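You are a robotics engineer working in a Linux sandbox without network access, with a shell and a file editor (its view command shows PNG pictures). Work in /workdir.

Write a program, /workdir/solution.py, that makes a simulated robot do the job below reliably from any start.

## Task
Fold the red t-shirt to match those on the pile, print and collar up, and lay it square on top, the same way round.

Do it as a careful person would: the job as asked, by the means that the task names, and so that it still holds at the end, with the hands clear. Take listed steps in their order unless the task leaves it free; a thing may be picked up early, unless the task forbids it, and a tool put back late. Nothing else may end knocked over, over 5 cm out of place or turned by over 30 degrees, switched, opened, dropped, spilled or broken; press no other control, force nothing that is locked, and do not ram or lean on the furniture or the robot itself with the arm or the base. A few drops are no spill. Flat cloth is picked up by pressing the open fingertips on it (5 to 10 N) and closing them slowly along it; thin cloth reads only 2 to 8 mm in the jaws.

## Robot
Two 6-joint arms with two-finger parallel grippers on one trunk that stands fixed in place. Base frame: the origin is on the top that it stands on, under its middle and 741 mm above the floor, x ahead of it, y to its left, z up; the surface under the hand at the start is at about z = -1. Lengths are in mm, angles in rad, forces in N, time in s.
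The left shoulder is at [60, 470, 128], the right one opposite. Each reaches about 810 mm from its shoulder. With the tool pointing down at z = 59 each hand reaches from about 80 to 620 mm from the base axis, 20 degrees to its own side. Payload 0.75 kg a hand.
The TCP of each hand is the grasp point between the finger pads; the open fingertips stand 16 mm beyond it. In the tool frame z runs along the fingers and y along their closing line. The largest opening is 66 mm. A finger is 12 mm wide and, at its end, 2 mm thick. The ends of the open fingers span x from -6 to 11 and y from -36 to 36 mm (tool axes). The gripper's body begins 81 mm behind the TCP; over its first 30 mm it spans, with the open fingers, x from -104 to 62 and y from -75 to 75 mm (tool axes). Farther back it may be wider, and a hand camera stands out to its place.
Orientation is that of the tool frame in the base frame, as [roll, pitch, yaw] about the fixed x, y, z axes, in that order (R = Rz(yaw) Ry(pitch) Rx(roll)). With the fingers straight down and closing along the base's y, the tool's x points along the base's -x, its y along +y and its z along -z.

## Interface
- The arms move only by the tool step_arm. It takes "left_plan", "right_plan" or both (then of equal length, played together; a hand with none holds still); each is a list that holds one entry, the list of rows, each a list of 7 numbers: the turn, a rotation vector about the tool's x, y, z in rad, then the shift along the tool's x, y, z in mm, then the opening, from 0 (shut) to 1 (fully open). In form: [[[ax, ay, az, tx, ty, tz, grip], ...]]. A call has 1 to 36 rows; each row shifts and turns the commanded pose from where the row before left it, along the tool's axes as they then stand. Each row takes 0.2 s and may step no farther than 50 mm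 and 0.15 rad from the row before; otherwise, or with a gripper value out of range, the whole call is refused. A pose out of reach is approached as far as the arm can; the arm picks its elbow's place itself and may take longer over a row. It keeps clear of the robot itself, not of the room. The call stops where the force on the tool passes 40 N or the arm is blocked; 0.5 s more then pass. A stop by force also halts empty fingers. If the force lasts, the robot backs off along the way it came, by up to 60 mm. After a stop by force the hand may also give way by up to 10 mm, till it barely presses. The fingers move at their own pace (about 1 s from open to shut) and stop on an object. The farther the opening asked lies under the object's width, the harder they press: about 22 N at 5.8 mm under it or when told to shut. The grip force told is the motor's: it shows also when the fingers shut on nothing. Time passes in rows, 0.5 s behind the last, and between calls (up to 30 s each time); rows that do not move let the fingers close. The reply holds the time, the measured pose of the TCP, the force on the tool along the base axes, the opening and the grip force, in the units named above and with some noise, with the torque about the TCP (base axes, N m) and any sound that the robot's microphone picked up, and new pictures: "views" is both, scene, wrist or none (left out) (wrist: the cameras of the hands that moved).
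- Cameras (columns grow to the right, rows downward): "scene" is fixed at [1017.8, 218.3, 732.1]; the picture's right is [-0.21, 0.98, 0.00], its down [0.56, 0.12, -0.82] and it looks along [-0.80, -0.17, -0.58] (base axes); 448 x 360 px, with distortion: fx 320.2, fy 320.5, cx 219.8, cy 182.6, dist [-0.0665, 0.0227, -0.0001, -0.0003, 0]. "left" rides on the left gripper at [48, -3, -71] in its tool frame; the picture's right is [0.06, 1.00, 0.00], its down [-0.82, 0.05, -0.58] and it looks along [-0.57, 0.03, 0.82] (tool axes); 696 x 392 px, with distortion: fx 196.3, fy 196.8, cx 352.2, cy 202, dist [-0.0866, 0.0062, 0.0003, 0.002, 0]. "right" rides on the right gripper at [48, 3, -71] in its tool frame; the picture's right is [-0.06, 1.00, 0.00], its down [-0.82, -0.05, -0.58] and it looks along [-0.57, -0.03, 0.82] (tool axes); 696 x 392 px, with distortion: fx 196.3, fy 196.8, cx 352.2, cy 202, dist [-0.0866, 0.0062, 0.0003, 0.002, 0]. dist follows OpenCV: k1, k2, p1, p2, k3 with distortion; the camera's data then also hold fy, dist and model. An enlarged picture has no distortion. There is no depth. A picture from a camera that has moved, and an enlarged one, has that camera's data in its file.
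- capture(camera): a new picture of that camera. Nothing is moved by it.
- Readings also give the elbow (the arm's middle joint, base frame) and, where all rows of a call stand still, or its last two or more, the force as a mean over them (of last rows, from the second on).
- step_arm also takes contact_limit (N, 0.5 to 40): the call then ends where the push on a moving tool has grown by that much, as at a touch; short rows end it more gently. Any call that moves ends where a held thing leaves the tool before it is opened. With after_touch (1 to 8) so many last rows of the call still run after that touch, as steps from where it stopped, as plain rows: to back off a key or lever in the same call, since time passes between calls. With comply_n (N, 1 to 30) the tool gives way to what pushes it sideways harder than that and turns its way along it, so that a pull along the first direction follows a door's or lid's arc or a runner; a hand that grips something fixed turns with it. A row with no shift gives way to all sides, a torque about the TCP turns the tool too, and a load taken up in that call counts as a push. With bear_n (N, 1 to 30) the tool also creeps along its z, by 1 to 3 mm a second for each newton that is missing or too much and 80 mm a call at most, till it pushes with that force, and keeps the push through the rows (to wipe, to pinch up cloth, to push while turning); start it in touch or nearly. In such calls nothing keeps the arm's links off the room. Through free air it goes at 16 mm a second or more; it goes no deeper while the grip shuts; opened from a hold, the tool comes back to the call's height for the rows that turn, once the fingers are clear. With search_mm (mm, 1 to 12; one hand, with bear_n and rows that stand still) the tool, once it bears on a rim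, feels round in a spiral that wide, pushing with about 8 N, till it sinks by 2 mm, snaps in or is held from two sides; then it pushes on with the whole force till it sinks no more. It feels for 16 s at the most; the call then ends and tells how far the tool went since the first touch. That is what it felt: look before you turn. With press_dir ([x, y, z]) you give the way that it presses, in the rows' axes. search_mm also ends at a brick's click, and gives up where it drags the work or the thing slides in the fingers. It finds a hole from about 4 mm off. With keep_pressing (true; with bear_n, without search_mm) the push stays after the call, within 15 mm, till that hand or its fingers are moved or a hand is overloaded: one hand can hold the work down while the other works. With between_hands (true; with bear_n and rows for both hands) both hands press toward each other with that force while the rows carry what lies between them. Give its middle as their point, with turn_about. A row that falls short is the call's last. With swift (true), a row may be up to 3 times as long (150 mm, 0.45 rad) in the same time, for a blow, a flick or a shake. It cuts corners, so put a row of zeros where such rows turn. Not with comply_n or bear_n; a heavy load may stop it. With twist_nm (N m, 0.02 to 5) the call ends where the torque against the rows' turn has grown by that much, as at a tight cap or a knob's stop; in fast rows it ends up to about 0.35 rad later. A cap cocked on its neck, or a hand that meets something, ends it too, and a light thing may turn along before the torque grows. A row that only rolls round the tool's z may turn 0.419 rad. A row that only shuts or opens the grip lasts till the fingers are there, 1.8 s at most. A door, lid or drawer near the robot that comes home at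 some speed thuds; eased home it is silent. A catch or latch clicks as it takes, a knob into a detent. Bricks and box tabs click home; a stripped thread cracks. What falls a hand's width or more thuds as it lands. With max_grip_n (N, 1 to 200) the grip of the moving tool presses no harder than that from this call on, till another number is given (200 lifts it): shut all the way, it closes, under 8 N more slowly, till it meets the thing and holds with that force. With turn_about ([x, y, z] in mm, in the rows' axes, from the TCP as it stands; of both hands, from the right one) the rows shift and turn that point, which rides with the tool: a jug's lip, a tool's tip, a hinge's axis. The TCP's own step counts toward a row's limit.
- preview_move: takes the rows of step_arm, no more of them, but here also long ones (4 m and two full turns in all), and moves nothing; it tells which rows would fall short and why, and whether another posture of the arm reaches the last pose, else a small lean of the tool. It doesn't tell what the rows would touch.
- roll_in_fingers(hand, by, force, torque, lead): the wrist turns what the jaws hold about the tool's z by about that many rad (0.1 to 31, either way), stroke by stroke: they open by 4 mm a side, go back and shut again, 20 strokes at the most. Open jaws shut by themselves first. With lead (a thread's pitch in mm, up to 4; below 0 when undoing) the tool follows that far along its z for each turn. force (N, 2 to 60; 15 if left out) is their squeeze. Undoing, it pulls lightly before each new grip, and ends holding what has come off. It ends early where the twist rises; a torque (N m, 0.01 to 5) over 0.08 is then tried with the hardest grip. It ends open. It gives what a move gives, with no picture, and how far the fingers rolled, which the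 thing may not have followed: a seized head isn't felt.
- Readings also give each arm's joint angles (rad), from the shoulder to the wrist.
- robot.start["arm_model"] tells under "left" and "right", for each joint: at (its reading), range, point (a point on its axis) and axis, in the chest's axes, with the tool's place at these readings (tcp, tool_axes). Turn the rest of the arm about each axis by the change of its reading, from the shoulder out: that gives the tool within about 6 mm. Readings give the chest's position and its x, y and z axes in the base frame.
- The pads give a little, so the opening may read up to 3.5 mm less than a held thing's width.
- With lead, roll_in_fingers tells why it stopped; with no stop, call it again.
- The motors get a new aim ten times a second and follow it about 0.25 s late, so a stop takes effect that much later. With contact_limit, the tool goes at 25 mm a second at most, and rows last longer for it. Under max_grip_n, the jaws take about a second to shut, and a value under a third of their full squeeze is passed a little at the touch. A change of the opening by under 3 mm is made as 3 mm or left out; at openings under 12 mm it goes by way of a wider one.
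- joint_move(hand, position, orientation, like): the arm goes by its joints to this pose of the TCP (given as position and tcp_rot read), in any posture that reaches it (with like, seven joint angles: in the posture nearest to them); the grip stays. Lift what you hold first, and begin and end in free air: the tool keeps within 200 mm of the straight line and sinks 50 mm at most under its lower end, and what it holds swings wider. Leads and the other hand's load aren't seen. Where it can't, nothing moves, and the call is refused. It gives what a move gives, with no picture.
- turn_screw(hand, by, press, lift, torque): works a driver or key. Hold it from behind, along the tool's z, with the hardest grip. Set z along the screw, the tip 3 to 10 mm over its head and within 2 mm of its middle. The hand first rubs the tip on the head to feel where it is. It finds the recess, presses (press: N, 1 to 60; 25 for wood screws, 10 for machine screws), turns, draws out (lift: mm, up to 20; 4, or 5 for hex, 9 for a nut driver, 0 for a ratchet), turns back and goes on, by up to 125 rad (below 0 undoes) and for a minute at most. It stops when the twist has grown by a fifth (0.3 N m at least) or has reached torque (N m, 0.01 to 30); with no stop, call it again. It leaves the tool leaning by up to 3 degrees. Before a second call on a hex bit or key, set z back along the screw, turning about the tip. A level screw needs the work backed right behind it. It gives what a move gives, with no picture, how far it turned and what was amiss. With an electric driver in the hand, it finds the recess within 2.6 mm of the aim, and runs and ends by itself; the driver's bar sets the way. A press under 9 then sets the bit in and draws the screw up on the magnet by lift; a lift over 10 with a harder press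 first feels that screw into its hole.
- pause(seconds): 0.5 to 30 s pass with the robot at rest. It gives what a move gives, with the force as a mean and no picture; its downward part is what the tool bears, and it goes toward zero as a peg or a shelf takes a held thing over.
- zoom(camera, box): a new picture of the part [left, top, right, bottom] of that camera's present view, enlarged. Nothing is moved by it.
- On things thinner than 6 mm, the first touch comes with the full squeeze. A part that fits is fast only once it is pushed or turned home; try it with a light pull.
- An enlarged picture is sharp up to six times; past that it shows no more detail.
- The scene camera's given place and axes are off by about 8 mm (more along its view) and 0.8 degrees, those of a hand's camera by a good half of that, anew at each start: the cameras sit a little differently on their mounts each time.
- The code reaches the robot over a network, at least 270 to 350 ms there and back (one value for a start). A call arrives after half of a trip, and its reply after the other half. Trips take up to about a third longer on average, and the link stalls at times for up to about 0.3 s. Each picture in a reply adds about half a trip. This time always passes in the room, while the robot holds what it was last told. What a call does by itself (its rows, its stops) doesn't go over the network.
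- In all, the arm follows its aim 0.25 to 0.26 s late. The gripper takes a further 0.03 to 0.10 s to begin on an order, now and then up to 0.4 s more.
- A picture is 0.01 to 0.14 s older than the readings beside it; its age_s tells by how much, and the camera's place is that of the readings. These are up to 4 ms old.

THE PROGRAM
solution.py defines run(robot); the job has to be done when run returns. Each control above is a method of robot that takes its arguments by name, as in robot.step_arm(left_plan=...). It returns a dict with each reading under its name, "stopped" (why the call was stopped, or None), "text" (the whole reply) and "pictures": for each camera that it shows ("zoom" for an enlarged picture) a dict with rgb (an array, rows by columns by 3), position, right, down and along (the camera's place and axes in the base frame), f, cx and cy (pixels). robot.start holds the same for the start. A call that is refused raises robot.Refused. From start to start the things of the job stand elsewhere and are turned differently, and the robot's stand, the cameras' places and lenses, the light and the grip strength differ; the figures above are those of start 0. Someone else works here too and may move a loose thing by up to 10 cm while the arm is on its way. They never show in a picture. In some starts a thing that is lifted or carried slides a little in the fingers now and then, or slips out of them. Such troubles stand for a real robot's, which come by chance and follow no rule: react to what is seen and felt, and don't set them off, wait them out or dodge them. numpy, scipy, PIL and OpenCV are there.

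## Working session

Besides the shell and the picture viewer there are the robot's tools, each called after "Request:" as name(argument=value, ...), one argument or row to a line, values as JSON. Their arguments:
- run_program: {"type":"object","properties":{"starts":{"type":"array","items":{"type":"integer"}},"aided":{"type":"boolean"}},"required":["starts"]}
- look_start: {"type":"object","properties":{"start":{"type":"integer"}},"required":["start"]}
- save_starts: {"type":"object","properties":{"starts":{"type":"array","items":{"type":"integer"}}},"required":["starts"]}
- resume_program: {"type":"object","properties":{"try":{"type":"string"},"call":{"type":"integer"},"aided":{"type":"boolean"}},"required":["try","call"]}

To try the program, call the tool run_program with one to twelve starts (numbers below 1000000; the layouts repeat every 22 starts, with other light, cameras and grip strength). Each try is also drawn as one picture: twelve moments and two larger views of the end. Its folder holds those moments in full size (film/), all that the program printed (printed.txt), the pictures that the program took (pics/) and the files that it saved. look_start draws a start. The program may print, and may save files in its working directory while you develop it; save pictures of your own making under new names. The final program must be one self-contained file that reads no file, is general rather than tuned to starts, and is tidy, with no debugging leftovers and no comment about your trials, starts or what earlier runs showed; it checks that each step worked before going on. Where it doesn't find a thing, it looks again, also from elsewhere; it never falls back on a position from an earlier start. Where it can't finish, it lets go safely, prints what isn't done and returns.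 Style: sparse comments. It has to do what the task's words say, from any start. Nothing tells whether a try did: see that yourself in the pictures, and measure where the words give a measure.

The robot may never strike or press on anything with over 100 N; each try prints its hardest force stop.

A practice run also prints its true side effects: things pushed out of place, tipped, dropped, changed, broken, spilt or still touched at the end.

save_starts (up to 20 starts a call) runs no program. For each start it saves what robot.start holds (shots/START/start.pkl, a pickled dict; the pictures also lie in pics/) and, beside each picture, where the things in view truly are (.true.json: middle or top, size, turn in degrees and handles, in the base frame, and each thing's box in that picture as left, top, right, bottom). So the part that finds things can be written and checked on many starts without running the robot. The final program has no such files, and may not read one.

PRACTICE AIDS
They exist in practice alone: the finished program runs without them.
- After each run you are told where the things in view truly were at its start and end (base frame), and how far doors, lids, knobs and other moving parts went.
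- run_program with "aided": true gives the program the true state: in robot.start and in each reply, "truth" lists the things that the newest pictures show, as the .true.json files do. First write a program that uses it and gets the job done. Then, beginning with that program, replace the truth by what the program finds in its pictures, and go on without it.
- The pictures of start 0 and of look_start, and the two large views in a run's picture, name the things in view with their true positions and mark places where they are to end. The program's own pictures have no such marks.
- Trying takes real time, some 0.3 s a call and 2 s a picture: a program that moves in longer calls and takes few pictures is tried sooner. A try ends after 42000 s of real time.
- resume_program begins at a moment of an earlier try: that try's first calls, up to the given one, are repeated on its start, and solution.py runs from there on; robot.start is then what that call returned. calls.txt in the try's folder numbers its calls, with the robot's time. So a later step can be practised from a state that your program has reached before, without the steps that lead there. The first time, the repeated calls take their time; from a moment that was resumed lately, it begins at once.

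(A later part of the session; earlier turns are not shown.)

View /workdir/pics/b.png

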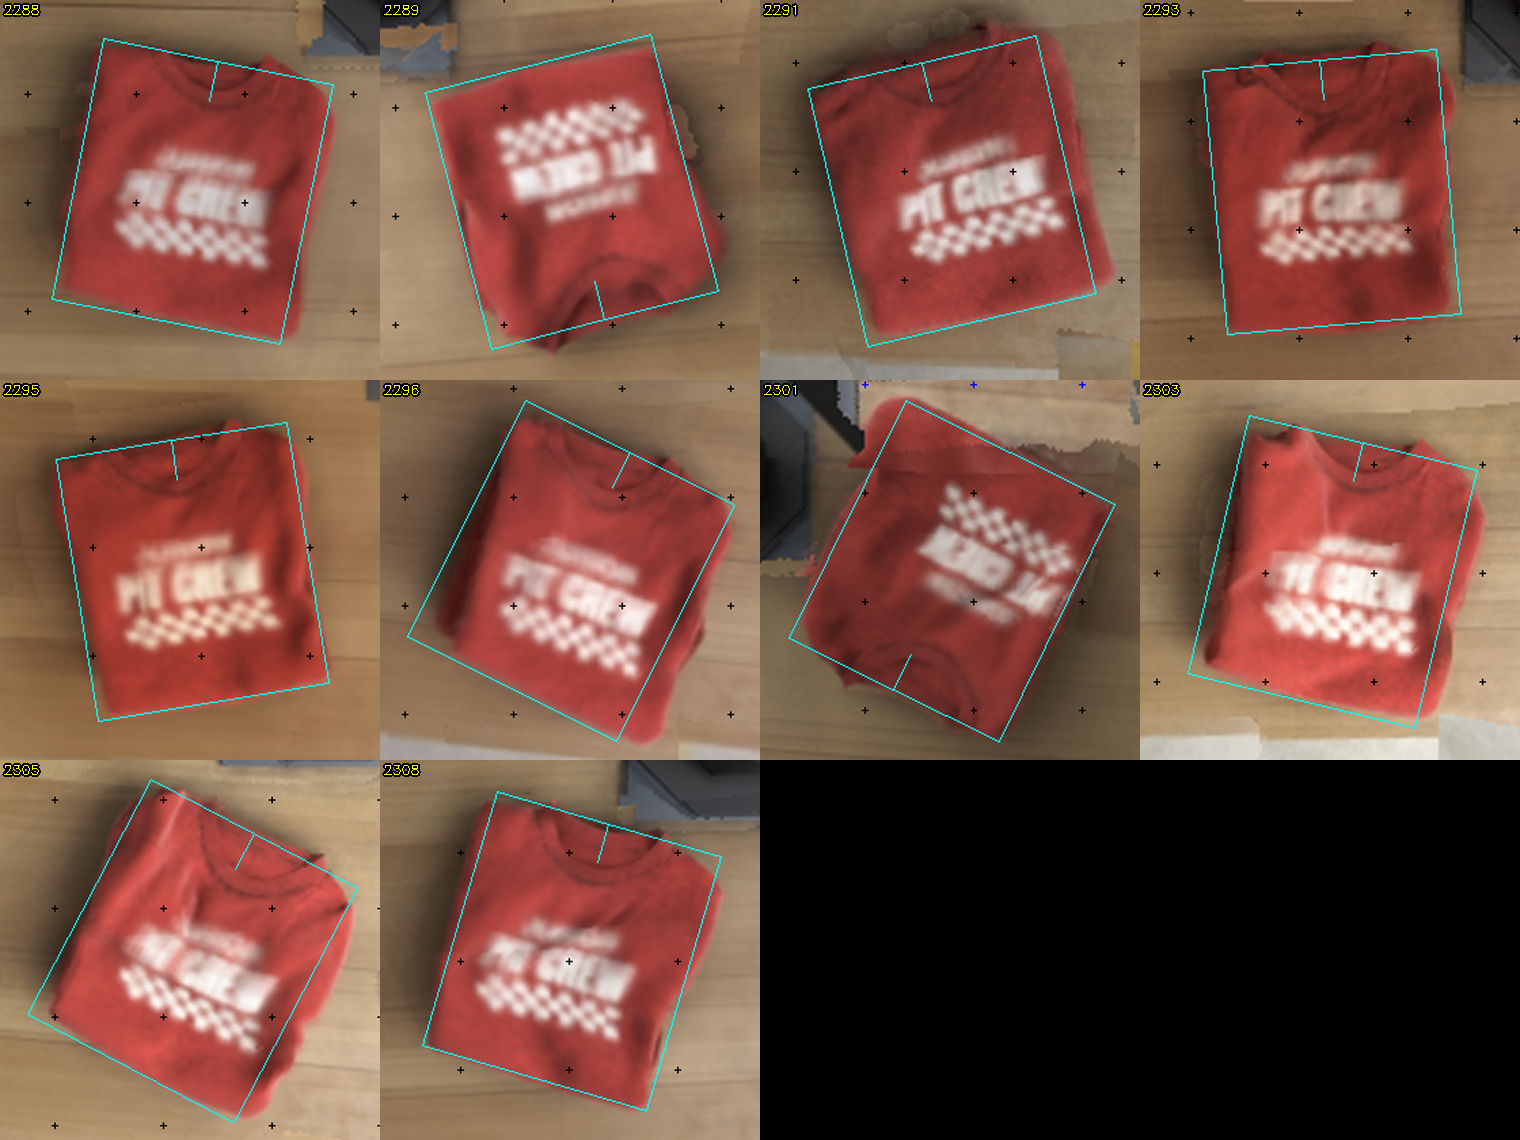

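View /workdir/pics/a.png

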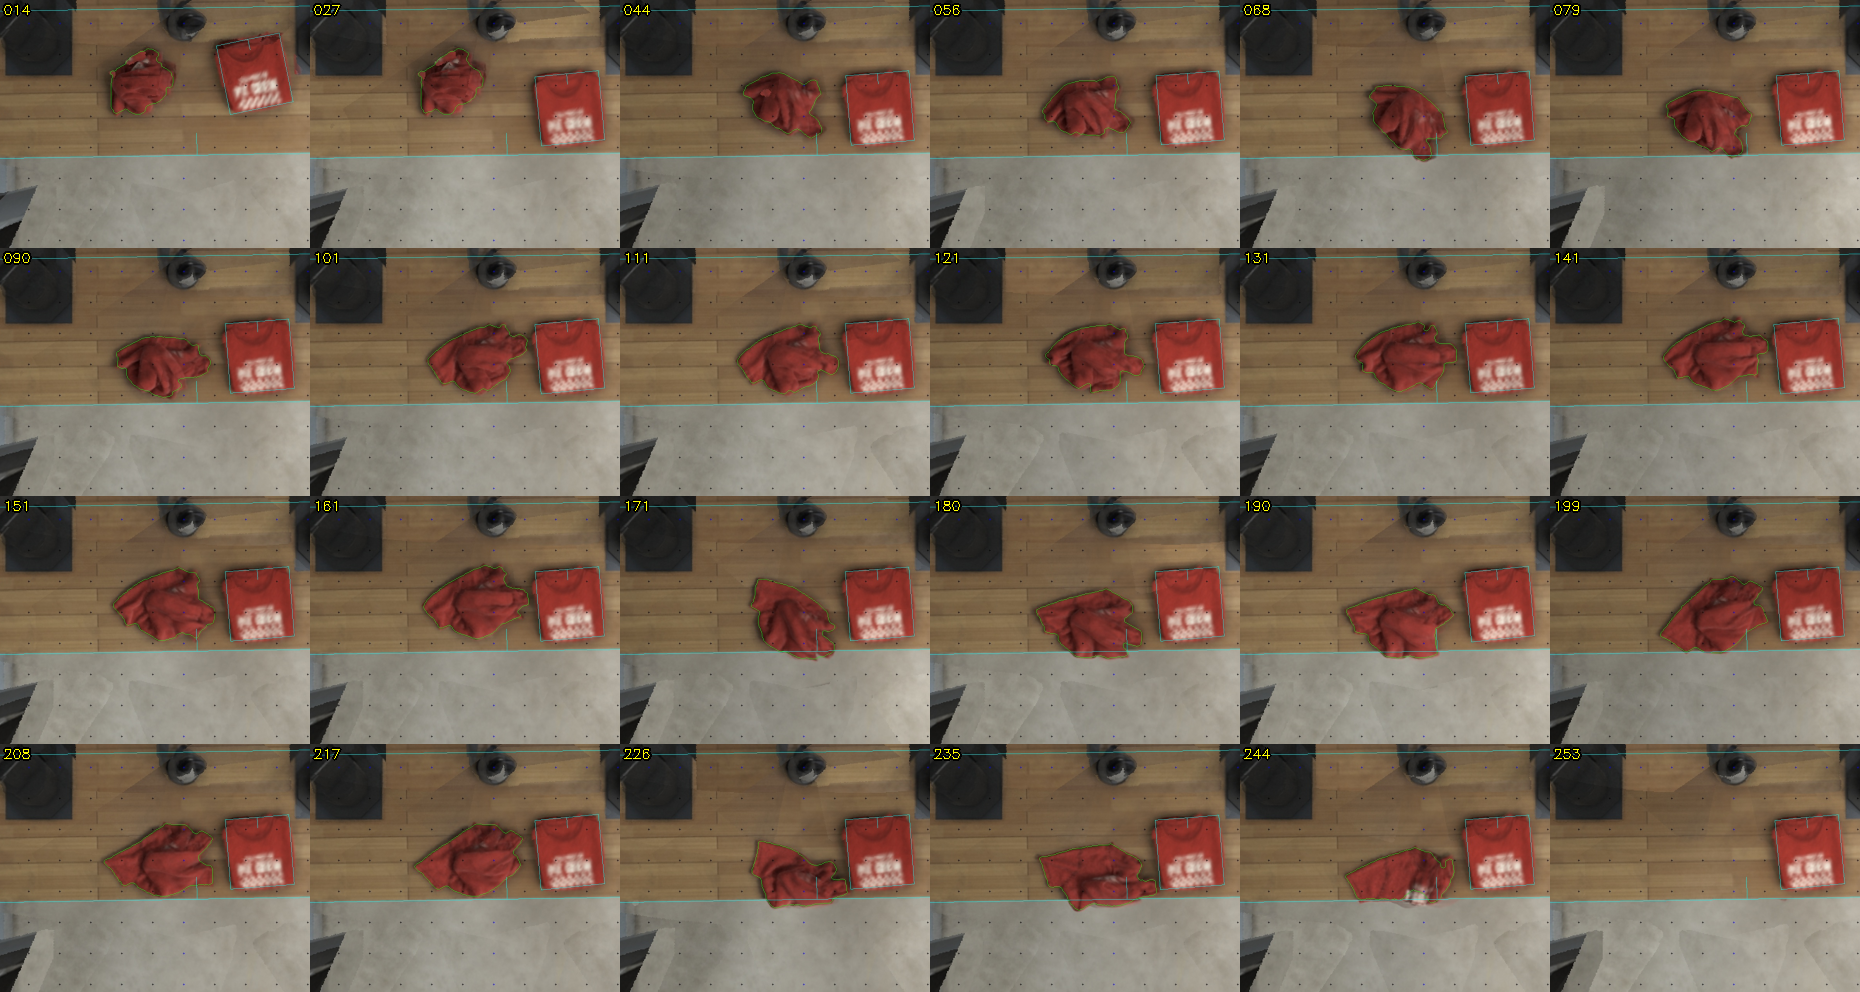

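```bash
cd /workdir && ls src && wc -l src/*.py && cat src/d_job.py
```

```text
a_arm.py
b_see.py
c_work.py
d_job.py
z_dbg.py
  304 src/a_arm.py
  421 src/b_see.py
  349 src/c_work.py
  658 src/d_job.py
  139 src/z_dbg.py
 1871 total
# ---------------------------------------------------------------- the steps of the job

SLEEVE, SHOULDER_TIP, SHOULDER_SLOPE, PRINT_UP = 85.0, 397.0, 0.64, 314.0
COLLAR_LINE = np.r_[np.linspace([0, BODY_LENGTH - 10], [-200, BODY_LENGTH - 10], 5), [[-260, 410], [-330, 370]]]
GYRATION = 90.0
AWAY, BACK = 1, -1
MOST_STEPS, MOST_SETBACKS = 45, 8


def partly(yaws, grips, share):
    """The hands' yaws when they have made only a share of their turns."""
    return {h: yaws[h] - (1 - share) * grip.turn for h, grip in grips.items()}


class Job(Bench):
    """Shakes the shirt out, spreads it, folds both sides in, folds it in half and stacks it."""

    def __init__(self, robot):
        super().__init__(robot)
        self.collar_way = None
        self.folds = self.turns = 0
        self.leniency = 1.0
        self.shaken_by, self.failed_pushes = [], []
        self.flaw = None

    @property
    def hands(self):
        """The hand on the pile's side, and the other one."""
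        return HANDS if self.pile.centre[1] > 0 else HANDS[::-1]

    @property
    def packet_length(self):
        """The pile's top face, which is what is measured, ends short of its rounded edges."""
        return self.pile.length + 17

    @property
    def flap(self):
        """How much narrower the first fold makes the shirt."""
        return (BODY_WIDTH - self.pile.width) / 2 + 5

    @property
    def print_area(self):
        return area((self.ink > 0.4) & self.mask)

    @property
    def is_heap(self):
        return area(self.mask) < 60000

    def take(self, grips, *legs, **limits):
        """Pinches the cloth, unless the arms could not carry it along the legs."""
        states = self.plan(grips, *legs, **limits)
        if states:
            self.pinch(states, grips)
            self.collar_way, self.folds = None, 0
        return bool(states)

    def handle(self, grips, *legs, **release):
        if not self.take(grips, *legs):
            return False
        for leg in legs:
            self.carry(*leg(self.yaws))
        self.let_go(**release)
        return True

    def tip_pairs(self):
        """Pairs of tips for the left and right hand, the likeliest neighbours among sleeves and hem corners first.

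        These lie away from the print and far apart, though not as far as the ends of a diagonal.
        """
        ink = sum(cloth_map(self.views, self.level + z)[1] for z in (10, 25, 40)) * morph(self.mask, cv2.MORPH_DILATE, 10)
        near_print = cv2.GaussianBlur(ink * (self.table.distance(GRID) < -20), (0, 0), 45 / CELL)
        near_print /= near_print.max() + 1e-3
        to_collar = np.zeros(2) if self.collar_way is None else heading(self.collar_way)

        def merit(pair):
            left, right = pair
            span = np.linalg.norm(left[0] - right[0])
            spent = any(np.linalg.norm(tip[0] - p) < 80 for tip in pair for p in self.shaken_by[:1])
            blunt = np.interp([left[2], right[2]], [0, 0.35, 0.42], [0, 105, 126 if self.is_heap else 230]).sum()
            return (span - 1.5 * max(span - 365, 0) + 20 * unit(left[0] - right[0])[1] + (left[0] + right[0]) @ to_collar
                    - 400 * spent - blunt - 330 * sample(near_print, [left[0], right[0]]).sum())

        usable = [tip for tip in tips(self.mask) if not self.is_futile(tip[0])]
        pairs = [p for p in itertools.permutations(usable, 2) if unit(p[0][0] - p[1][0])[1] > -0.3]
        dbg("pairs", [(round(merit(p)), p[0][0].round().tolist(), p[1][0].round().tolist()) for p in sorted(pairs, key=merit, reverse=True)[:3]])  #D
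        return [dict(zip(HANDS, p)) for p in sorted(pairs, key=merit, reverse=True)]

    def find_place(self, angles, handed, resting, border, reaches):
        """The frame that keeps resting points on the table, a border off the pile and (hand, point, least, most) in reach."""
        origins = GRID[::3, ::3].reshape(-1, 2)
        origins = origins[(origins[:, 0] > 60) & (abs(origins[:, 1]) < 480)]
        options = []
        for angle in angles:
            frame = Flank([0, 0], angle, handed)
            cost = 3 * np.maximum(15 - self.table_room(origins[:, None] + frame.place(resting)).min(axis=1), 0)
            if len(border):
                cost += np.maximum(45 - self.pile.distance(origins[:, None] + frame.place(border)).min(axis=1), 0) ** 2 / 100
            for hand, point, least, most in reaches:
                points = origins + frame.place(point)
                distance = reach(hand, points)
                cost += ((distance - distance.clip(least, most)) ** 2 + self.cramped(hand, points) ** 2) / 40
                cost += 0.03 * abs(distance - distance.clip(least + 60, most - 80))
            options.append(Flank(origins[cost.argmin()], angle, handed))
            options[-1].cost = cost.min() + 15 * abs(angle - np.mean(angles))
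        return min(options, key=lambda frame: frame.cost)

    def lane(self, length, span, farthest, border, grips, way=AWAY):
        """A place to lay the shirt out, away from the robot or back toward it, with the next (hand, point) grips in reach."""
        inner, outer = self.hands
        reaches = [(h, [half, up], least, most) for h, half in ((inner, span / 2), (outer, -span / 2))
                   for up, least, most in ((-20, 190, 680), (length - BITE, 230, farthest))]
        resting, angles = [[-60, 0], [60, 0], [-150, length - 5], [150, length - 5]], np.arange(-5, 56, 5)
        if way == BACK:
            resting, angles = [*resting, *border, [-150, 25]], angles + 100
        return self.find_place(-SIDE[inner] * np.radians(angles), way * SIDE[inner], resting,
                               [*border, [0, 0], [0, length / 2]], reaches + [(h, p, 245, 660) for h, p in grips])

    def across(self, lane, up, z, span, yaws, tilt=0.0):
        """A stop with the hands across a lane. Tilt lowers the one on the pile's side."""
        return self.holding({h: (*lane.place([half * np.cos(tilt), up]), z - half * np.sin(tilt))
                             for h, half in zip(self.hands, (span / 2, -span / 2))}, yaws, spread=0.65 * abs(tilt))

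    def laying(self, lane, span, length, yaws):
        """Stops that lay a shirt that hangs at full length along a lane, with a pleat if the lane is short."""
        hang, pleat, ahead = BODY_LENGTH - BITE + 14, (BODY_LENGTH - length) / 2, length - 100
        return [self.across(lane, up, z, span, yaws) | {"step": step} for up, z, step in (
            (-35, hang + 14, 12), (30, hang - 25, 14), (90, hang - 85, 25), (ahead, hang - ahead, 46),
            (ahead - pleat, hang - ahead - pleat, 46), (length - BITE, 12, 46))]

    def shake_out(self, pair, folded):
        """Lifts the shirt by two tips, holds one above the other so that it unrolls, and lays it down."""
        lane = self.lane(320, 435, 650 if self.shaken_by else 725, np.linspace([175, -40], [240, 310], 5),
                         zip(self.hands, ([150, 0], [-150, 0])))
        aloft = Flank([320, -210 * lane.handed], 0, lane.handed)
        grips = {h: TipGrip(tip, wrap(lane.angle + SIDE[h] * np.pi / 2 - angle_of(tip[1]))) for h, tip in pair.items()}
        span = min(np.linalg.norm(grips["left"].point - grips["right"].point), 420)

        def lift(yaws):
            return [self.across(aloft, 0, 200, span, yaws), self.across(aloft, 0, 320, span, yaws, min(span / 580, 0.5))]

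        def stretch(yaws):
            return [self.across(aloft, 0, 320, 425, yaws, 0.5) | {"step": 5}]

        def lay(yaws, wide=435):
            course = ((100, 450), (-20, 400), (-20, 330), (300, 50), (315, 30), (290, 12))
            return [self.across(aloft, 0, 380, wide - 15, yaws, wide / 435),
                    *(self.across(lane, up, z, wide, yaws) for up, z in course)]

        dbg("shake_out", lane.corner, np.degrees(lane.angle).round(), round(lane.cost), round(span))  #D
        if not self.take(grips, lift, stretch, lay, dearest=2 if self.is_heap and not folded else 4):
            return False
        self.carry(*lift(self.yaws))
        taut = self.arms.run(stretch(self.yaws), contact_limit=15 if folded else 25)
        self.check_held(None)
        wide = np.linalg.norm((self.arms.measured("left") - self.arms.measured("right"))[:3]) - 10 if taut else 435
        stops = lay(self.yaws, wide)
        if taut:
            longer = [stops[0], self.across(lane, 0, 480, wide, self.yaws), *self.laying(lane, wide, 335, self.yaws)]
            stops = longer if self.arms.is_free(longer) else stops
        self.carry(*stops)

        # Should this not have opened the shirt, the next shake spares the tip that was held longer, or else thicker.
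        ends = sorted(HANDS, reverse=True,
                      key=lambda h: (any(np.linalg.norm(pair[h][0] - p) < 80 for p in self.shaken_by), self.arms.width(h)))
        self.shaken_by = [self.arms.state[h][:2] for h in ends]
        self.let_go()
        return True

    def spread_out(self, flank, way=AWAY):
        """Hangs the shirt up by its hem, so that the shoulders fall open, and lays it out. The way decides which face is up."""
        inner, outer = self.hands
        span = min(flank.width, BODY_WIDTH + 10) - 2 * BITE
        lanes = {length: self.lane(length, span, 660, [[170, 25], [210, 140], [160, 240], [160, length]],
                                   [(inner, [115 * way, 35]), (outer, [130 * way, length - 15])], way)
                 for length in (330, 360, 390, BODY_LENGTH)}
        length, lane = min(lanes.items(), key=lambda item: item[1].cost - 0.25 * item[0])
        leftward = SIDE[inner] * lane.out
        corners = sorted((edge_near(self.mask, flank.place([out, 0])) for out in (-BITE, BITE - flank.width)),
                         key=lambda p: -p @ leftward)
        grips = {h: EdgeGrip(p + BITE * flank.up, -flank.up, unit(p - q)) for h, p, q in zip(HANDS, corners, corners[::-1])}
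        grips["left"].turn = grips["right"].turn = turn = wrap(angle_of(leftward) - angle_of(corners[0] - corners[1]))

        def lift(yaws):
            start = np.mean(corners, axis=0) + 100 * flank.up
            return [self.across(Flank(start + share * (lane.corner - start), lane.angle - (1 - share) * turn, lane.handed),
                                0, z, span, partly(yaws, grips, share))
                    for share, z in ((0, 250), (0.3, 440), (0.7, 490), (1, 480))]

        dbg("spread_out", lane.corner, np.degrees(lane.angle).round(), length, round(lane.cost), round(span))  #D
        if not self.handle(grips, lift, lambda yaws: self.laying(lane, span, length, yaws),
                           brush=dict.fromkeys(HANDS, 40 * lane.up), narrow=HANDS):
            return False
        self.collar_way, self.turns, self.shaken_by = lane.angle + np.pi, 0, []
        return True

    def draw_in(self, pair):
        """Draws the shirt by one of two tips, so that they come to lie side by side between the arms."""
        spots = GRID[::4, ::4].reshape(-1, 2)
        crowded = 5 * np.maximum(50 - self.room(spots), 0)
        half = np.linalg.norm(pair["left"][0] - pair["right"][0]) / 2
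        ahead = 310 + 0.5 * (310 - np.mean([tip[0][0] for tip in pair.values()]))
        wished = {h: [ahead, half * SIDE[h] - 70 * SIDE[self.hands[0]]] for h in HANDS}
        goals = {h: spots[np.argmin(np.linalg.norm(spots - wished[h], axis=1) + crowded)] for h in HANDS}
        middle = GRID[self.mask].mean(axis=0)
        for end in sorted(HANDS, key=lambda h: -np.linalg.norm(goals[h] - middle)):
            tip, goal = pair[end], goals[end]
            hand = min(HANDS, key=lambda h: abs(reach(h, tip[0]) - 380))
            grip = TipGrip(tip, np.clip(wrap(angle_of(goal - middle) - angle_of(tip[1])), -1, 1))
            dbg("draw_in", tip[0], goal)  #D
            if np.linalg.norm(goal - tip[0]) > 70 and self.handle(
                    {hand: grip}, lambda yaws: [self.holding({hand: (*goal, z)}, yaws, step=35) for z in (35, 10)]):
                return True
        return False

    def loosen(self):
        """Shakes the shirt out. Drawing it in rumples it, so unless it is a heap anyway, poorer tips are tried first."""
        pairs = self.tip_pairs()[:4]
        if self.is_heap:
            return any(self.shake_out(pair, self.folds > 0) or self.draw_in(pair) for pair in pairs)
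        return any(self.shake_out(pair, self.folds > 0) for pair in pairs) or any(self.draw_in(pair) for pair in pairs)

    def folding_place(self):
        """Where the near crease should lie for folding: collar toward the pile, all later grips within reach."""
        sleeve_hand, hem_hand = self.hands
        side, seam = SIDE[sleeve_hand], self.flap - BODY_WIDTH
        resting = [[0, 0], [0, BODY_LENGTH - 25], [seam + 15, 15], [seam - SLEEVE + 35, 340]]
        reaches = [(hem_hand, [0, 0], 190, 600), (sleeve_hand, [15, BODY_LENGTH - 50], 245, 600),
                   (hem_hand, [seam + 15, BITE], 245, 600), (sleeve_hand, [seam - SLEEVE + 25, 335], 0, 660),
                   (hem_hand, [15 - self.pile.width, BODY_LENGTH - 25], 0, 570), (sleeve_hand, [-15, 280], 0, 600)]
        return self.find_place(side * np.radians(np.arange(86, 111, 4)), side, resting, COLLAR_LINE, reaches)

    def turn_over(self, flank):
        """Hangs the shirt up by a line along one side, and lays it toward the robot with its other face up.

        What lies beyond that line falls to the upper side, so a shirt that lay print up gets its first fold this way.
        """
        sleeve_hand, hem_hand = self.hands
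        goal, print_up = self.folding_place(), self.print_area > 1500
        upper, inset, hem_inset = flank, BITE, BITE
        if print_up:
            chest, inset, hem_inset = print_frame(self.ink, self.mask, flank.angle), self.flap - 10, self.flap - 17
            # Having hung by the other shoulder draws the collar toward it.
            seam = BODY_WIDTH / 2 - (18 if self.turns else 0)
            upper = Flank(chest.place([-flank.handed * seam, -PRINT_UP]), chest.angle, flank.handed)
        out, up = upper.own(GRID[self.mask]).T
        line = min(-inset, out[up > 0.8 * up.max()].max() - 20)
        top, usual = up[abs(out - line) < 3].max(), SHOULDER_TIP + SHOULDER_SLOPE * inset
        grips = {hem_hand: EdgeGrip(edge_near(self.mask, flank.place([-hem_inset, 0])) + BITE * flank.up, -flank.up),
                 sleeve_hand: EdgeGrip(upper.place([line, top - BITE - 3]), upper.way(heading(1.27)), bite=BITE + 2)}
        held = {hem_hand: BITE - 10, sleeve_hand: np.clip(top - 6, usual - 15, 440) - BITE + 15}
        start, mean = np.mean([g.point for g in grips.values()], axis=0) - 100 * flank.out, np.mean(list(held.values()))
        angle = angle_of(grips[sleeve_hand].point - grips[hem_hand].point)
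        grips["left"].turn = grips["right"].turn = turn = wrap(goal.angle - angle)
< truncated lines 266-411 >
...te[h], self.arms.lag(h).clip([-8, -8, 0], 8)) for h in HANDS})
        self.let_go({h: 28 * np.sign(a) * pile.across for h, a in sides.items()})
        self.stacked, self.mask = True, np.zeros_like(self.mask)
        return True

    def awkwardness(self, pile):
        """By how much a pile misses the zone in which both hands can lay a shirt on it."""
        misses = []
        for h in HANDS:
            across = SIDE[h] * np.sign(pile.across[1]) * (pile.width / 2 - 30)
            spots = pile.place([[across, 70 - pile.length / 2], [across, pile.length / 2 - 35]])
            misses += [reach(h, spots) - reach(h, spots).clip([190, 215], [700, 720]), self.cramped(h, spots)]
        return np.linalg.norm(misses)

    def intrusion(self, pile):
        """How far a pile reaches into the middle of the table, which is needed for folding."""
        return max(160 - (pile.rim()[:, 1] * SIDE[self.hands[0]]).min(), 0)

    def slides(self):
        """Arcs along which a push on one side moves the pile, as (effort, its poses, that side, the push's slant)."""
        pile = self.pile
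        for face, slant, distance, turn in itertools.product(range(4), np.linspace(-0.3, 0.3, 5), range(15, 340, 15),
                                                             np.linspace(-0.9, 0.9, 19)):
            way = pile.angle + (face - 1) * np.pi / 2 + slant
            if GYRATION ** 2 * abs(turn) / distance + 110 * abs(slant) < (78, 62)[face % 2]:
                yield 0.1 * distance + 15 * abs(turn) + 20 * abs(slant), [
                    Box(pile.centre + distance * k * np.sinc(turn * k / 2 / np.pi) * heading(way + turn * k / 2),
                        pile.angle + turn * k, pile.width, pile.length) for k in np.linspace(0, 1, 5)]

    def pushing(self, poses):
        """Stops at which the open fingertips of one hand push a box through its poses, low down, or None."""
        first, way = poses[0], poses[2].own(poses[3].centre) - poses[2].own(poses[1].centre)
        inward = heading(np.round(angle_of(way) / np.pi * 2) * np.pi / 2)
        beside = GYRATION ** 2 * (poses[3].angle - poses[1].angle) * np.array([way[1], -way[0]]) / (way @ way)
        place = beside - way * (abs(inward) @ [first.width, self.packet_length] / 2 + 4 + beside @ inward) / (way @ inward)
        if any(np.linalg.norm(first.place(place) - spot) < 25 for spot in self.failed_pushes):
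            return None
        for lean, hand, run_up in itertools.product((0.5 if self.stacked else 0.35, 0.3, 0.2, 0.6, 0.1), self.hands, (45, 28)):
            steps = [(first, run_up + 10, 90), (first, run_up, 8), *((p, 0, 8) for p in poses),
                     (poses[-1], 20, 14), (poses[-1], 30, 90)]
            ahead = bearing(hand, poses[2].place(place))
            yaw = ahead + wrap(angle_of(poses[2].place(inward) - poses[2].centre) + np.pi - ahead)
            states = [np.array([*p.place(place - back * inward), self.floor + z + sag(hand, p.place(place)),
                                yaw + p.angle - poses[2].angle, *lean * (p.place(inward) - p.centre), 1])
                      for p, back, z in steps]
            if all(inverse(hand, s, 1) is not None for s in states[1:-1]):
                states = [reaching(hand, s[:3], s[3], 1, s[4:6]) for s in states]
                if all(arm_balls(hand, s, self.fixed) is not None for s in states):
                    return [{hand: s} for s in states]
        return None

    def shove(self, cost, both_ways=True):
        """Slides the pile to where cost is least, and from where it can be slid back. Returns False if no push helps."""
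        keep_off = depth_in(self.mask)

        def crowding(poses):
            points = np.concatenate([p.rim() for p in poses])
            return max(25 - self.table_room(points).min(), 0) + max(35 + sample(keep_off, points).max(), 0)

        present = cost(self.pile)
        options = [(cost(poses[-1]) + effort + 3 * crowding(poses[2:]), poses)
                   for effort, poses in self.slides() if cost(poses[-1]) < present - 18]
        for _, poses in sorted(options, key=lambda o: o[0])[:300]:
            stops = self.pushing(poses)
            if stops and sample(keep_off, [s[:2] for stop in stops for s in stop.values()]).max() < -45 and (
                    not both_ways or self.pushing(poses[::-1])):
                dbg("shove", stops[2], round(present), round(cost(poses[-1])), poses[-1].centre.round(), np.degrees(poses[-1].angle).round())  #D
                self.arms.travel({h: self.aside(h) for h in HANDS} | stops[0], views="both")
                self.check_unmoved(self.pictures())
                push = [stop | {"step": step} for stop, step in zip(stops[1:], (22, 18, 22, 22, 22, 12, 8, 22))]
                self.failed_pushes += [s[:2] for s in stops[2].values()]
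                if self.arms.would_fall_short(push):
                    dbg("PREVIEW short")  #D
                    continue
                self.arms.move(*push)
                self.failed_pushes.pop()
                self.set_pile(lost := self.pile.carried_to(poses[-1]))
                self.look(poses[-1].centre)
                if self.pile is lost:
                    raise Setback("the pile is not where it was pushed")
                return True
        return False

    def shove_until(self, cost, enough, **options):
        for _ in range(4):
            if cost(self.pile) < enough or not self.shove(cost, **options):
                break

    def clear_folding_place(self):
        if self.intrusion(self.pile) > 45:
            self.shove(lambda pile: self.intrusion(pile) + 0.6 * self.awkwardness(pile))

    def misplacement(self, pile, slack=1):
        return np.hypot(np.linalg.norm(pile.centre - self.home.centre) / slack, 100 * wrap(pile.angle - self.home.angle))

    def put_pile_back(self):
        """Slides the pile to where it stood, short of touching the robot. Turning it on the spot takes a detour."""
        for slack in (1, 5, 1):
            self.shove_until(lambda pile: self.misplacement(pile, slack) + 1.5 * max(22 - robot_room(pile.rim()).min(), 0),
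                             31, both_ways=False)

    def draw_across(self, top, shift):
        """Slides the shirt sideways on the pile, by pulling at the side that lies too far in."""
        pile, side = self.pile, np.sign(shift)
        across, up = pile.own(GRID[top.mask]).T
        edge = (side * across[abs(up) < 8]).max()
        grip = LayerGrip(pile.place([side * (edge - 42), 0]), side * pile.across, bite=37, leeway=0.3)
        goal = pile.place([side * (edge - 26) + shift, 0])

        def pull(yaws):
            return [self.holding(dict.fromkeys(yaws, (*goal, pile.height - self.level + z)), yaws,
                                 -grip.tilt * grip.outward, step=10) for z in (30, 22)]

        dbg("draw_across", round(shift), round(edge))  #D
        if not any(self.handle({h: grip}, pull, brush={h: 22 * grip.outward}) for h in self.hands):
            raise Setback("the side of the pile is out of reach")

    def measure_top(self):
        """The shirt's top face and how far it reaches beyond the pile's edges, as [low, high] by [across, up]."""
        pile = self.pile
        self.look(pile.centre, track_pile=False)
        top = folded_top(self.views, self.cloth & (pile.distance(GRID) < 80), self.level, angle=pile.angle)
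        dbg_map("end", self.views, pile.height + 20, [], [pile])  #D
        if top is None:
            return None, np.zeros((2, 2))
        low, high = np.percentile(pile.own(GRID[top.mask]), [0.3, 99.7], axis=0)
        beyond = np.array([-low, high]) - [pile.width / 2, pile.length / 2]  #D
        dbg("TOP", pile.own(top.centre).round(), round(top.width), round(top.length), np.degrees(wrap(top.angle - pile.angle)).round(), top.height - self.level, (pile.own(top.print) - pile.own(pile.print)).round(), beyond.T.ravel().round())  #D
        return top, np.array([-low, high]) - [pile.width / 2, pile.length / 2]

    def inspect(self):
        """Checks and centres the shirt on the pile. One that lies badly is taken off again, as long as patience lasts."""
        pile, self.flaw = self.pile, "the shirt on the pile could not be checked"
        top, beyond = self.measure_top()
        for _ in range(2):
            # The pile, now hidden, may have slid along with the shirt, so a part of the offset is left.
            shift = 0.75 * (beyond[0, 0] - beyond[1, 0]) / 2
            if abs(shift) > 10:
                self.attempt(self.draw_across, top, shift)
                top, beyond = self.measure_top()
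        if top is None:
            self.flaw = "the shirt on the pile shows no print"
        elif lopsidedness(top, top) > 1.3:
            self.flaw = "the collar does not lie in the middle"
        else:
            square = abs(beyond).max() < 28 and abs(wrap(top.angle - pile.angle)) < 0.22
            self.flaw = None if square else "the shirt does not lie square on the pile"
        if self.flaw and self.leniency < 1.5:
            self.leniency += 0.2
            ways = {h: SIDE[h] * np.sign(pile.across[1]) for h in HANDS}
            shoulders = {h: (pile.place([way * (pile.width / 2 - 30), pile.length / 2 - 40]), unit(way * pile.across + pile.up))
                         for h, way in ways.items()}
            self.stacked = False
            self.stacked = not self.shake_out(shoulders, True)
        if self.stacked and top:
            pile.height, self.beneath = top.height, Box(top.own(pile.centre), pile.angle - top.angle)
            self.set_pile(pile)

    def is_tidy(self, box, far):
        """Whether the folds made so far came out as they should."""
        if self.folds == 1:
            creased = max(roughness(self.views, self.mask, self.level + 8) - 0.078, 0)
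            misses = [(far.width + self.flap - BODY_WIDTH + 5) / 33, (far.length - BODY_LENGTH) / 35,
                      (box.length - BODY_LENGTH + 5) / 27, creased / 0.04] if far.whole else [np.inf]
        else:
            shape = box.width, box.length, area(self.mask) / (box.width * box.length), box.distance(outline(self.mask)).max()
            wished, play = (([self.pile.width - 10, BODY_LENGTH - 5, 1, 0], [24, 38, 0.09, 32]) if self.folds == 2 else
                            ([self.pile.width - 1, self.packet_length, 1, 0], [19, 22, 0.043, 32]))
            misses = list(np.subtract(shape, wished) / play)
        if self.folds < 3:
            misses.append(self.print_area / 600)
        elif self.print_area > 6000 and (top := folded_top(self.views, self.mask, self.level, angle=box.angle)):
            misses.append(lopsidedness(top, box))
        else:
            return False
        dbg("tidy", self.folds, np.round(misses, 2))  #D
        return np.abs(misses).max() < (self.leniency if self.folds < 3 else np.sqrt(self.leniency))

    def fold_on(self):
        """Makes the next fold. Turning the shirt over undoes an untidy one. Returns False if neither is possible."""
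        box = fit_box(self.mask, self.collar_way)
        far = flank_of(self.mask, box, -SIDE[self.hands[0]])
        dbg("box", self.folds, box.centre.round(), np.degrees(box.angle).round(), round(box.width), round(box.length), "ink", self.print_area, "far", {k: np.round(v * 1.0, 2).tolist() for k, v in vars(far).items() if k in "corner angle width length whole"})  #D
        if not self.folds:
            hem_lies_far = far.straight and far.width > BODY_WIDTH - 45 and far.up[0] < -0.5
            if self.print_area < 1500 and hem_lies_far and self.spread_out(far, BACK):
                return True
        elif not self.is_tidy(box, far):
            self.leniency += 0.1
        elif self.folds == 1 and self.fold_side(far):
            return True
        elif self.folds == 2 and any(self.fold_in_half(box, hands, shift)
                                     for hands in (self.hands, self.hands[::-1]) for shift in (0, 25, 50)):
            return True
        elif self.folds == 3:
            self.shove_until(self.awkwardness, 30)
            if self.stack(fit_box(self.mask, box.angle)):
                self.inspect()
                return True
        patience = 6 if self.print_area > 1500 else 3
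        least_length, least_area = (345, 96000) if self.turns else (285, 288 * box.length)
        spread = box.length > least_length and (self.folds == 2 or area(self.mask) > least_area)
        return spread and self.turns < patience and self.turn_over(far)

    def next_step(self):
        """Does what the shirt's present shape calls for."""
        if not self.mask.any():
            self.interpret(self.tour(SURVEY + OVERVIEW))
        if not self.mask.any():
            raise Setback("no shirt in view")
        if self.folds < 3:
            self.clear_folding_place()
        found = flanks(self.mask, (self.ink > 0.4) & self.mask) if self.folds < 2 else []
        if self.collar_way is not None and found and found[0].sure and abs(wrap(found[0].angle - self.collar_way)) > 0.8:
            self.collar_way, self.folds = None, 0
        if self.collar_way is not None:
            done = self.fold_on()
        else:
            done = any(self.spread_out(flank) for flank in found if flank.doubt < (32 if self.shaken_by else 25))
        if not done and not self.loosen():
            raise Setback("the shirt is out of reach")

    def attempt(self, action, *arguments):
        """Whether an action went through. If not, the hands are emptied."""
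        try:
            action(*arguments)
        except (Setback, ValueError, IndexError) as setback:
            print(f"Setback: {setback}.")
            dbg("SETBACK", traceback.format_exc() if not isinstance(setback, Setback) else setback)  #D
            if not isinstance(setback, Setback):
                self.collar_way, self.folds = None, 0
            self.put_down()
            return False
        return True


def run(robot):
    job = Job(robot)
    dbg_job(job)  #D
    if not any(job.attempt(job.survey, ahead) for ahead in (0, 40, 80)):
        print("Not done: the shirt, the pile or room to fold was not found.")
        return
    setbacks = 0
    for _ in range(MOST_STEPS):
        setbacks = 0 if job.attempt(job.next_step) else setbacks + 1
        if job.stacked or setbacks == MOST_SETBACKS:
            break
        job.attempt(job.look) or job.attempt(job.look)
        if dbg_enough(job): break  #D
    for _ in range(3):
        if job.attempt(job.put_pile_back):
            break
        job.attempt(job.look)
    job.attempt(job.arms.travel, {h: job.aside(h) for h in HANDS})
    dbg_end(job)  #D

    astray = np.linalg.norm(job.pile.centre - job.home.centre) > 50 or abs(wrap(job.pile.angle - job.home.angle)) > 0.5
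    undone = [job.flaw if job.stacked else "the shirt does not lie folded on the pile",
              astray and "the pile is not back in its place"]
    print("Not done: " + "; ".join(filter(None, undone)) + "." if any(undone) else "The shirt lies folded on the pile.")
```

```bash
cd /workdir && cat runs/053_start2298/printed.txt | head -80; cat dev/q38.py
```

```text
Setback: no shirt in view.
Setback: no shirt in view.
Setback: no shirt in view.
Setback: no shirt in view.
Setback: no shirt in view.
Setback: no shirt in view.
Setback: no shirt in view.
Setback: no shirt in view.
Not done: the shirt does not lie folded on the pile.
"""what would the program do at look n of a replayed try: run n collar_deg|none folds"""
__name__='x'
exec(open('/workdir/dev/replay.py').read())
dbg=lambda *a:print('  ',*a); dbg_map=lambda *a:None
class Done(Exception): pass
def at(d,n):
    m=[m for m in pickle.load(open(d+'/looks.pkl','rb')) if m['n']==n][0]; j=Still(); j.errors,j.level=m['errors'],m['level']; j.floor=j.level-2
    j.table=Box([0,0],0); vars(j.table).update(m['table']); p=Box([0,0],0); vars(p).update(m['pile']); j.set_pile(p); j.home=p
    j.mask,j.ink=m['mask'],m['ink'].astype('f'); RS=replies(d); ns=sorted(RS); i=ns.index(n); j.views=[v.correct(j.errors) for k in ns[i-2:i+1] for v in views(RS[k])]
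    def pinch(*a): raise Done
    j.pinch=pinch; return j
if sys.argv[0].endswith('q38.py'):
  for a in sys.argv[2:]:
    n,c,f,*sb=a.split(':'); j=at(sys.argv[1],int(n)); j.shaken_by=[np.array(eval(x)) for x in sb]; j.collar_way=None if c=='none' else np.radians(float(c)); j.folds=int(f); print(a)
    try: j.next_step()
    except Done: pass
```

```bash
cd /workdir && sed -n 266,412p src/d_job.py
```

```text
        def lay(yaws):
            return [self.holding({h: (*goal.place([-away, u]), z) for h, u in held.items()}, yaws, step=step)
                    for away, z, step in ((drop + pull, drop + 35, 30), (drop + pull, drop + 12, 8), (body + pull, body, 22),
                                          (85, 80, 35), (0, 16, 25))]

        for pull in (55, 20, -20) if print_up else (-20, -60):
            dbg("turn_over", round(line), goal.corner, np.degrees(goal.angle).round(), round(goal.cost), pull, round(top), round(usual))  #D
            if self.handle(grips, lift, lay, brush={hem_hand: -25 * goal.up, sleeve_hand: 25 * goal.up}):
                self.collar_way, self.folds, self.turns = goal.angle, int(print_up), self.turns + 1
                return True
        return False

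    def fold_side(self, flank):
        """Folds the second side in by its hem corner and cuff, so that the shirt is as wide as the pile."""
        sleeve_hand, hem_hand = self.hands
        out, up = flank.own(GRID[self.mask]).T
        cuff = flank.place([out.max() - 38, up[abs(out - out.max() + 25) < 5].mean()])
        grips = {hem_hand: EdgeGrip(edge_near(self.mask, flank.place([0, BITE])) - BITE * flank.out, flank.out, -flank.up),
                 sleeve_hand: EdgeGrip(cuff, flank.out, bite=34)}
        held = {h: flank.own(grip.point) for h, grip in grips.items()}
        rungs = np.arange(30, flank.length - 50, 10)
        slope, far = theilslopes([out[abs(up - r) < 5].min() for r in rungs], rungs, method="joint")[:2]
        creases = {h: far + slope * p[1] + self.pile.width - 4 for h, p in held.items()}
        # Too narrow a flap would spring back.
        for h, seam in ((hem_hand, 0), (sleeve_hand, out[abs(up - 230) < 5].max())):
            creases[h] -= np.clip(creases[h] - seam + 50, 0, 14)
        held[sleeve_hand][1] += 6

        def swing(yaws):
            return [self.holding({h: (*flank.place([creases[h] + (p[0] - creases[h]) * np.cos(angle), p[1]]),
                                      18 + 12 * (h == sleeve_hand) * angle / np.pi + 0.7 * (p[0] - creases[h]) * np.sin(angle))
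                                  for h, p in held.items()}, yaws, 0.16 * angle * flank.out, step=30)
                    for angle in np.radians([50, 90, 130, 160, 180])]

        dbg("fold_side", held, creases)  #D
        if not self.handle(grips, swing, brush={hem_hand: -38 * flank.out, sleeve_hand: -28 * flank.out}, narrow=[hem_hand]):
            return False
        self.collar_way, self.folds = flank.angle, 2
        return True

    def sides_at(self, box, up):
        """Where the shirt's two sides lie across a box."""
        own = box.own(GRID[self.mask])
        return np.percentile(own[abs(own[:, 1] - up) < 8, 0], [0.5, 99.5])

    def fold_in_half(self, strip, hands, shift):
        """Lifts the shoulders, which draws the hem within reach, and lays them a little beyond it."""
        own, bite, jut = strip.own(GRID[self.mask]), 36, 2 * self.packet_length + 64 - strip.length
        collar, hem = np.percentile(own[:, 1], 99.8), -strip.length / 2
        near_first = sorted(self.sides_at(strip, collar - 65) + [17, -17], key=lambda a: a * strip.across[0])
        held = {h: np.array([a, own[abs(own[:, 0] - a) < 4, 1].max() - bite]) for h, a in zip(hands, near_first)}
        grips = {h: EdgeGrip(strip.place(p), strip.up, bite=bite, leeway=0.3) for h, p in held.items()}
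        line, shift = np.mean([p[1] for p in held.values()]), shift * np.sign(strip.across[0])
        fold_edge = np.linspace([-strip.width / 2, (hem + collar - jut) / 2], [strip.width / 2, (hem + collar - jut) / 2], 7)
        draw = next(d for d in range(0, 355, 5) if self.pile.distance(strip.place(fold_edge + [0, d])).min() < 32
                    or max(reach(h, strip.place([p[0], hem + d])) for h, p in held.items()) < 585 or d == 350
                    or max(reach(h, strip.place(p + [0, d - 135])) for h, p in held.items()) > 750 and d > 150)

        def at(aside, up, z, slope, yaws, lean=0.0):
            """A stop for the middle of the line between the hands, where the cloth rises toward the collar by slope."""
            points = {h: (*strip.place([1.047 * a + aside, up + (u - line) * np.cos(slope)]), z + (u - line) * np.sin(slope))
                      for h, (a, u) in held.items()}
            return self.holding(points, yaws, lean * strip.up, step=31)

        def lift(yaws):
            return [at(shift / 2, line, 100, 0.7, yaws), at(shift, line + draw - 125, 225, 1.2, yaws)]

        def lay(yaws, end=hem + draw, aside=shift):
            course = ((275, 110, 1.9, 0), (110, 100, 2.6, 0.1), (25, 60, 2.95, 0.2), (0, 27, np.pi, 0.3))
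            return [at(aside + (shift - aside) * back / 290, end - jut + collar - line + back, z, slope, yaws, lean)
                    for back, z, slope, lean in course]

        dbg("fold_in_half", strip.centre.round(), round(strip.width), round(strip.length), collar, held, draw, jut)  #D
        if not self.take(grips, lift, lay):
            return False
        self.carry(*lift(self.yaws), views="both")
        across, up = strip.own(GRID[cloth_map(self.pictures(), self.level + 8)[0]]).T
        near_hem, end, aside = (abs(across - shift / 2) < strip.width / 2 + 35) & (abs(up - hem - draw) < 90), hem + draw, shift
        if area(near_hem) > 3000:
            end = np.percentile(up[near_hem], 4)
            sides = np.percentile(across[near_hem & (up < end + 50)], [2, 98])
            aside = sides.mean() - np.mean(near_first) if abs(np.ptp(sides) - strip.width) < 30 else shift
        dbg("hem end", hem + draw, end, aside)  #D
        dbg_map("drawn", self.pictures(), self.level + 8, [cloth_map(self.pictures(), self.level + 8)[0]], [strip.place([[-120, end], [120, end]])])  #D
        self.carry(*lay(self.yaws, end, aside))
        self.let_go(dict.fromkeys(HANDS, -45 * strip.up))
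        self.collar_way, self.folds = strip.angle + np.pi, 3
        return True

    def stack(self, packet):
        """Lifts the folded shirt by both sides, near its stiff folded end, and lays it on the pile collar first."""
        pile, bite = self.pile, 42
        low, high = np.percentile(packet.own(GRID[self.mask]), [0.5, 99.5], axis=0)
        line = 80 - packet.length / 2
        sides = dict(zip(HANDS, sorted(self.sides_at(packet, line), key=lambda a: -a * pile.across[1])))
        grips = {h: LayerGrip(packet.place([a - np.sign(a) * bite, line]), np.sign(a) * packet.across, bite=bite, leeway=0.3)
                 for h, a in sides.items()}
        grips["left"].turn = grips["right"].turn = turn = wrap(pile.angle - packet.angle)
        half = (np.ptp(list(sides.values())) + pile.width) / 4 - 24
        aside, end = [np.mean(list(sides.values())), line + 2] - (low + high) / 2
        # The side that was folded last spreads a little as it is laid down.
        aside -= 3 * np.sign(packet.across[0])
        held = {h: np.array([aside + np.sign(a) * half, 0]) for h, a in sides.items()}
        top, hang = pile.height - self.level + 5, high[1] - line
        first = end + hang - 45
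        # The hanging end drifts toward the outstretched arm.
        askew = Box(pile.centre + [0, 6 * SIDE[self.hands[0]]], pile.angle)

        def over(frame, up, z, yaws, pitch=0.0, step=30):
            return self.holding({h: (*frame.place(p + [0, up]), z) for h, p in held.items()},
                                yaws, -pitch * frame.up, LayerGrip.tilt, step=step)

        def lift(yaws):
            way = np.linspace(packet.place([0, line + 0.25 * hang]), askew.place([0, first]), 5)
            way[1:-1, 0] = way[1:-1, 0].clip(240)
            return [over(Box(point, packet.angle + share * turn), 0, top + hang + 20, partly(yaws, grips, share))
                    for point, share in zip(way, np.linspace(0, 1, 5))]

        def touch(yaws):
            return [over(askew, up, top + z, yaws, pitch) for up, z, pitch in (
                (first, hang - 15, 0), (end + 65, 95, 0.3), (end + 20, 55, 0.3))]

        def lay(yaws):
            return [over(pile, end - 2, top + 28, yaws, 0.3, 15), over(pile, end, top + 17, yaws, 0.1, 15)]

        dbg("stack", packet.centre, packet.angle, packet.width, packet.length, turn, sides, round(hang), round(end))  #D
        if not self.take(grips, lift, touch, lay):
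            return False
        for h in HANDS:
            held[h] += packet.own(packet.centre + self.misses[h])
        dbg("held", held)  #D
        for leg in (lift, touch, lay):
            self.carry(*leg(self.yaws))
        self.carry({h: shifted(self.arms.state[h], self.arms.lag(h).clip([-8, -8, 0], 8)) for h in HANDS})
        self.let_go({h: 28 * np.sign(a) * pile.across for h, a in sides.items()})
        self.stacked, self.mask = True, np.zeros_like(self.mask)
        return True

    def awkwardness(self, pile):
        """By how much a pile misses the zone in which both hands can lay a shirt on it."""
        misses = []
        for h in HANDS:
            across = SIDE[h] * np.sign(pile.across[1]) * (pile.width / 2 - 30)
            spots = pile.place([[across, 70 - pile.length / 2], [across, pile.length / 2 - 35]])
            misses += [reach(h, spots) - reach(h, spots).clip([190, 215], [700, 720]), self.cramped(h, spots)]
        return np.linalg.norm(misses)
```

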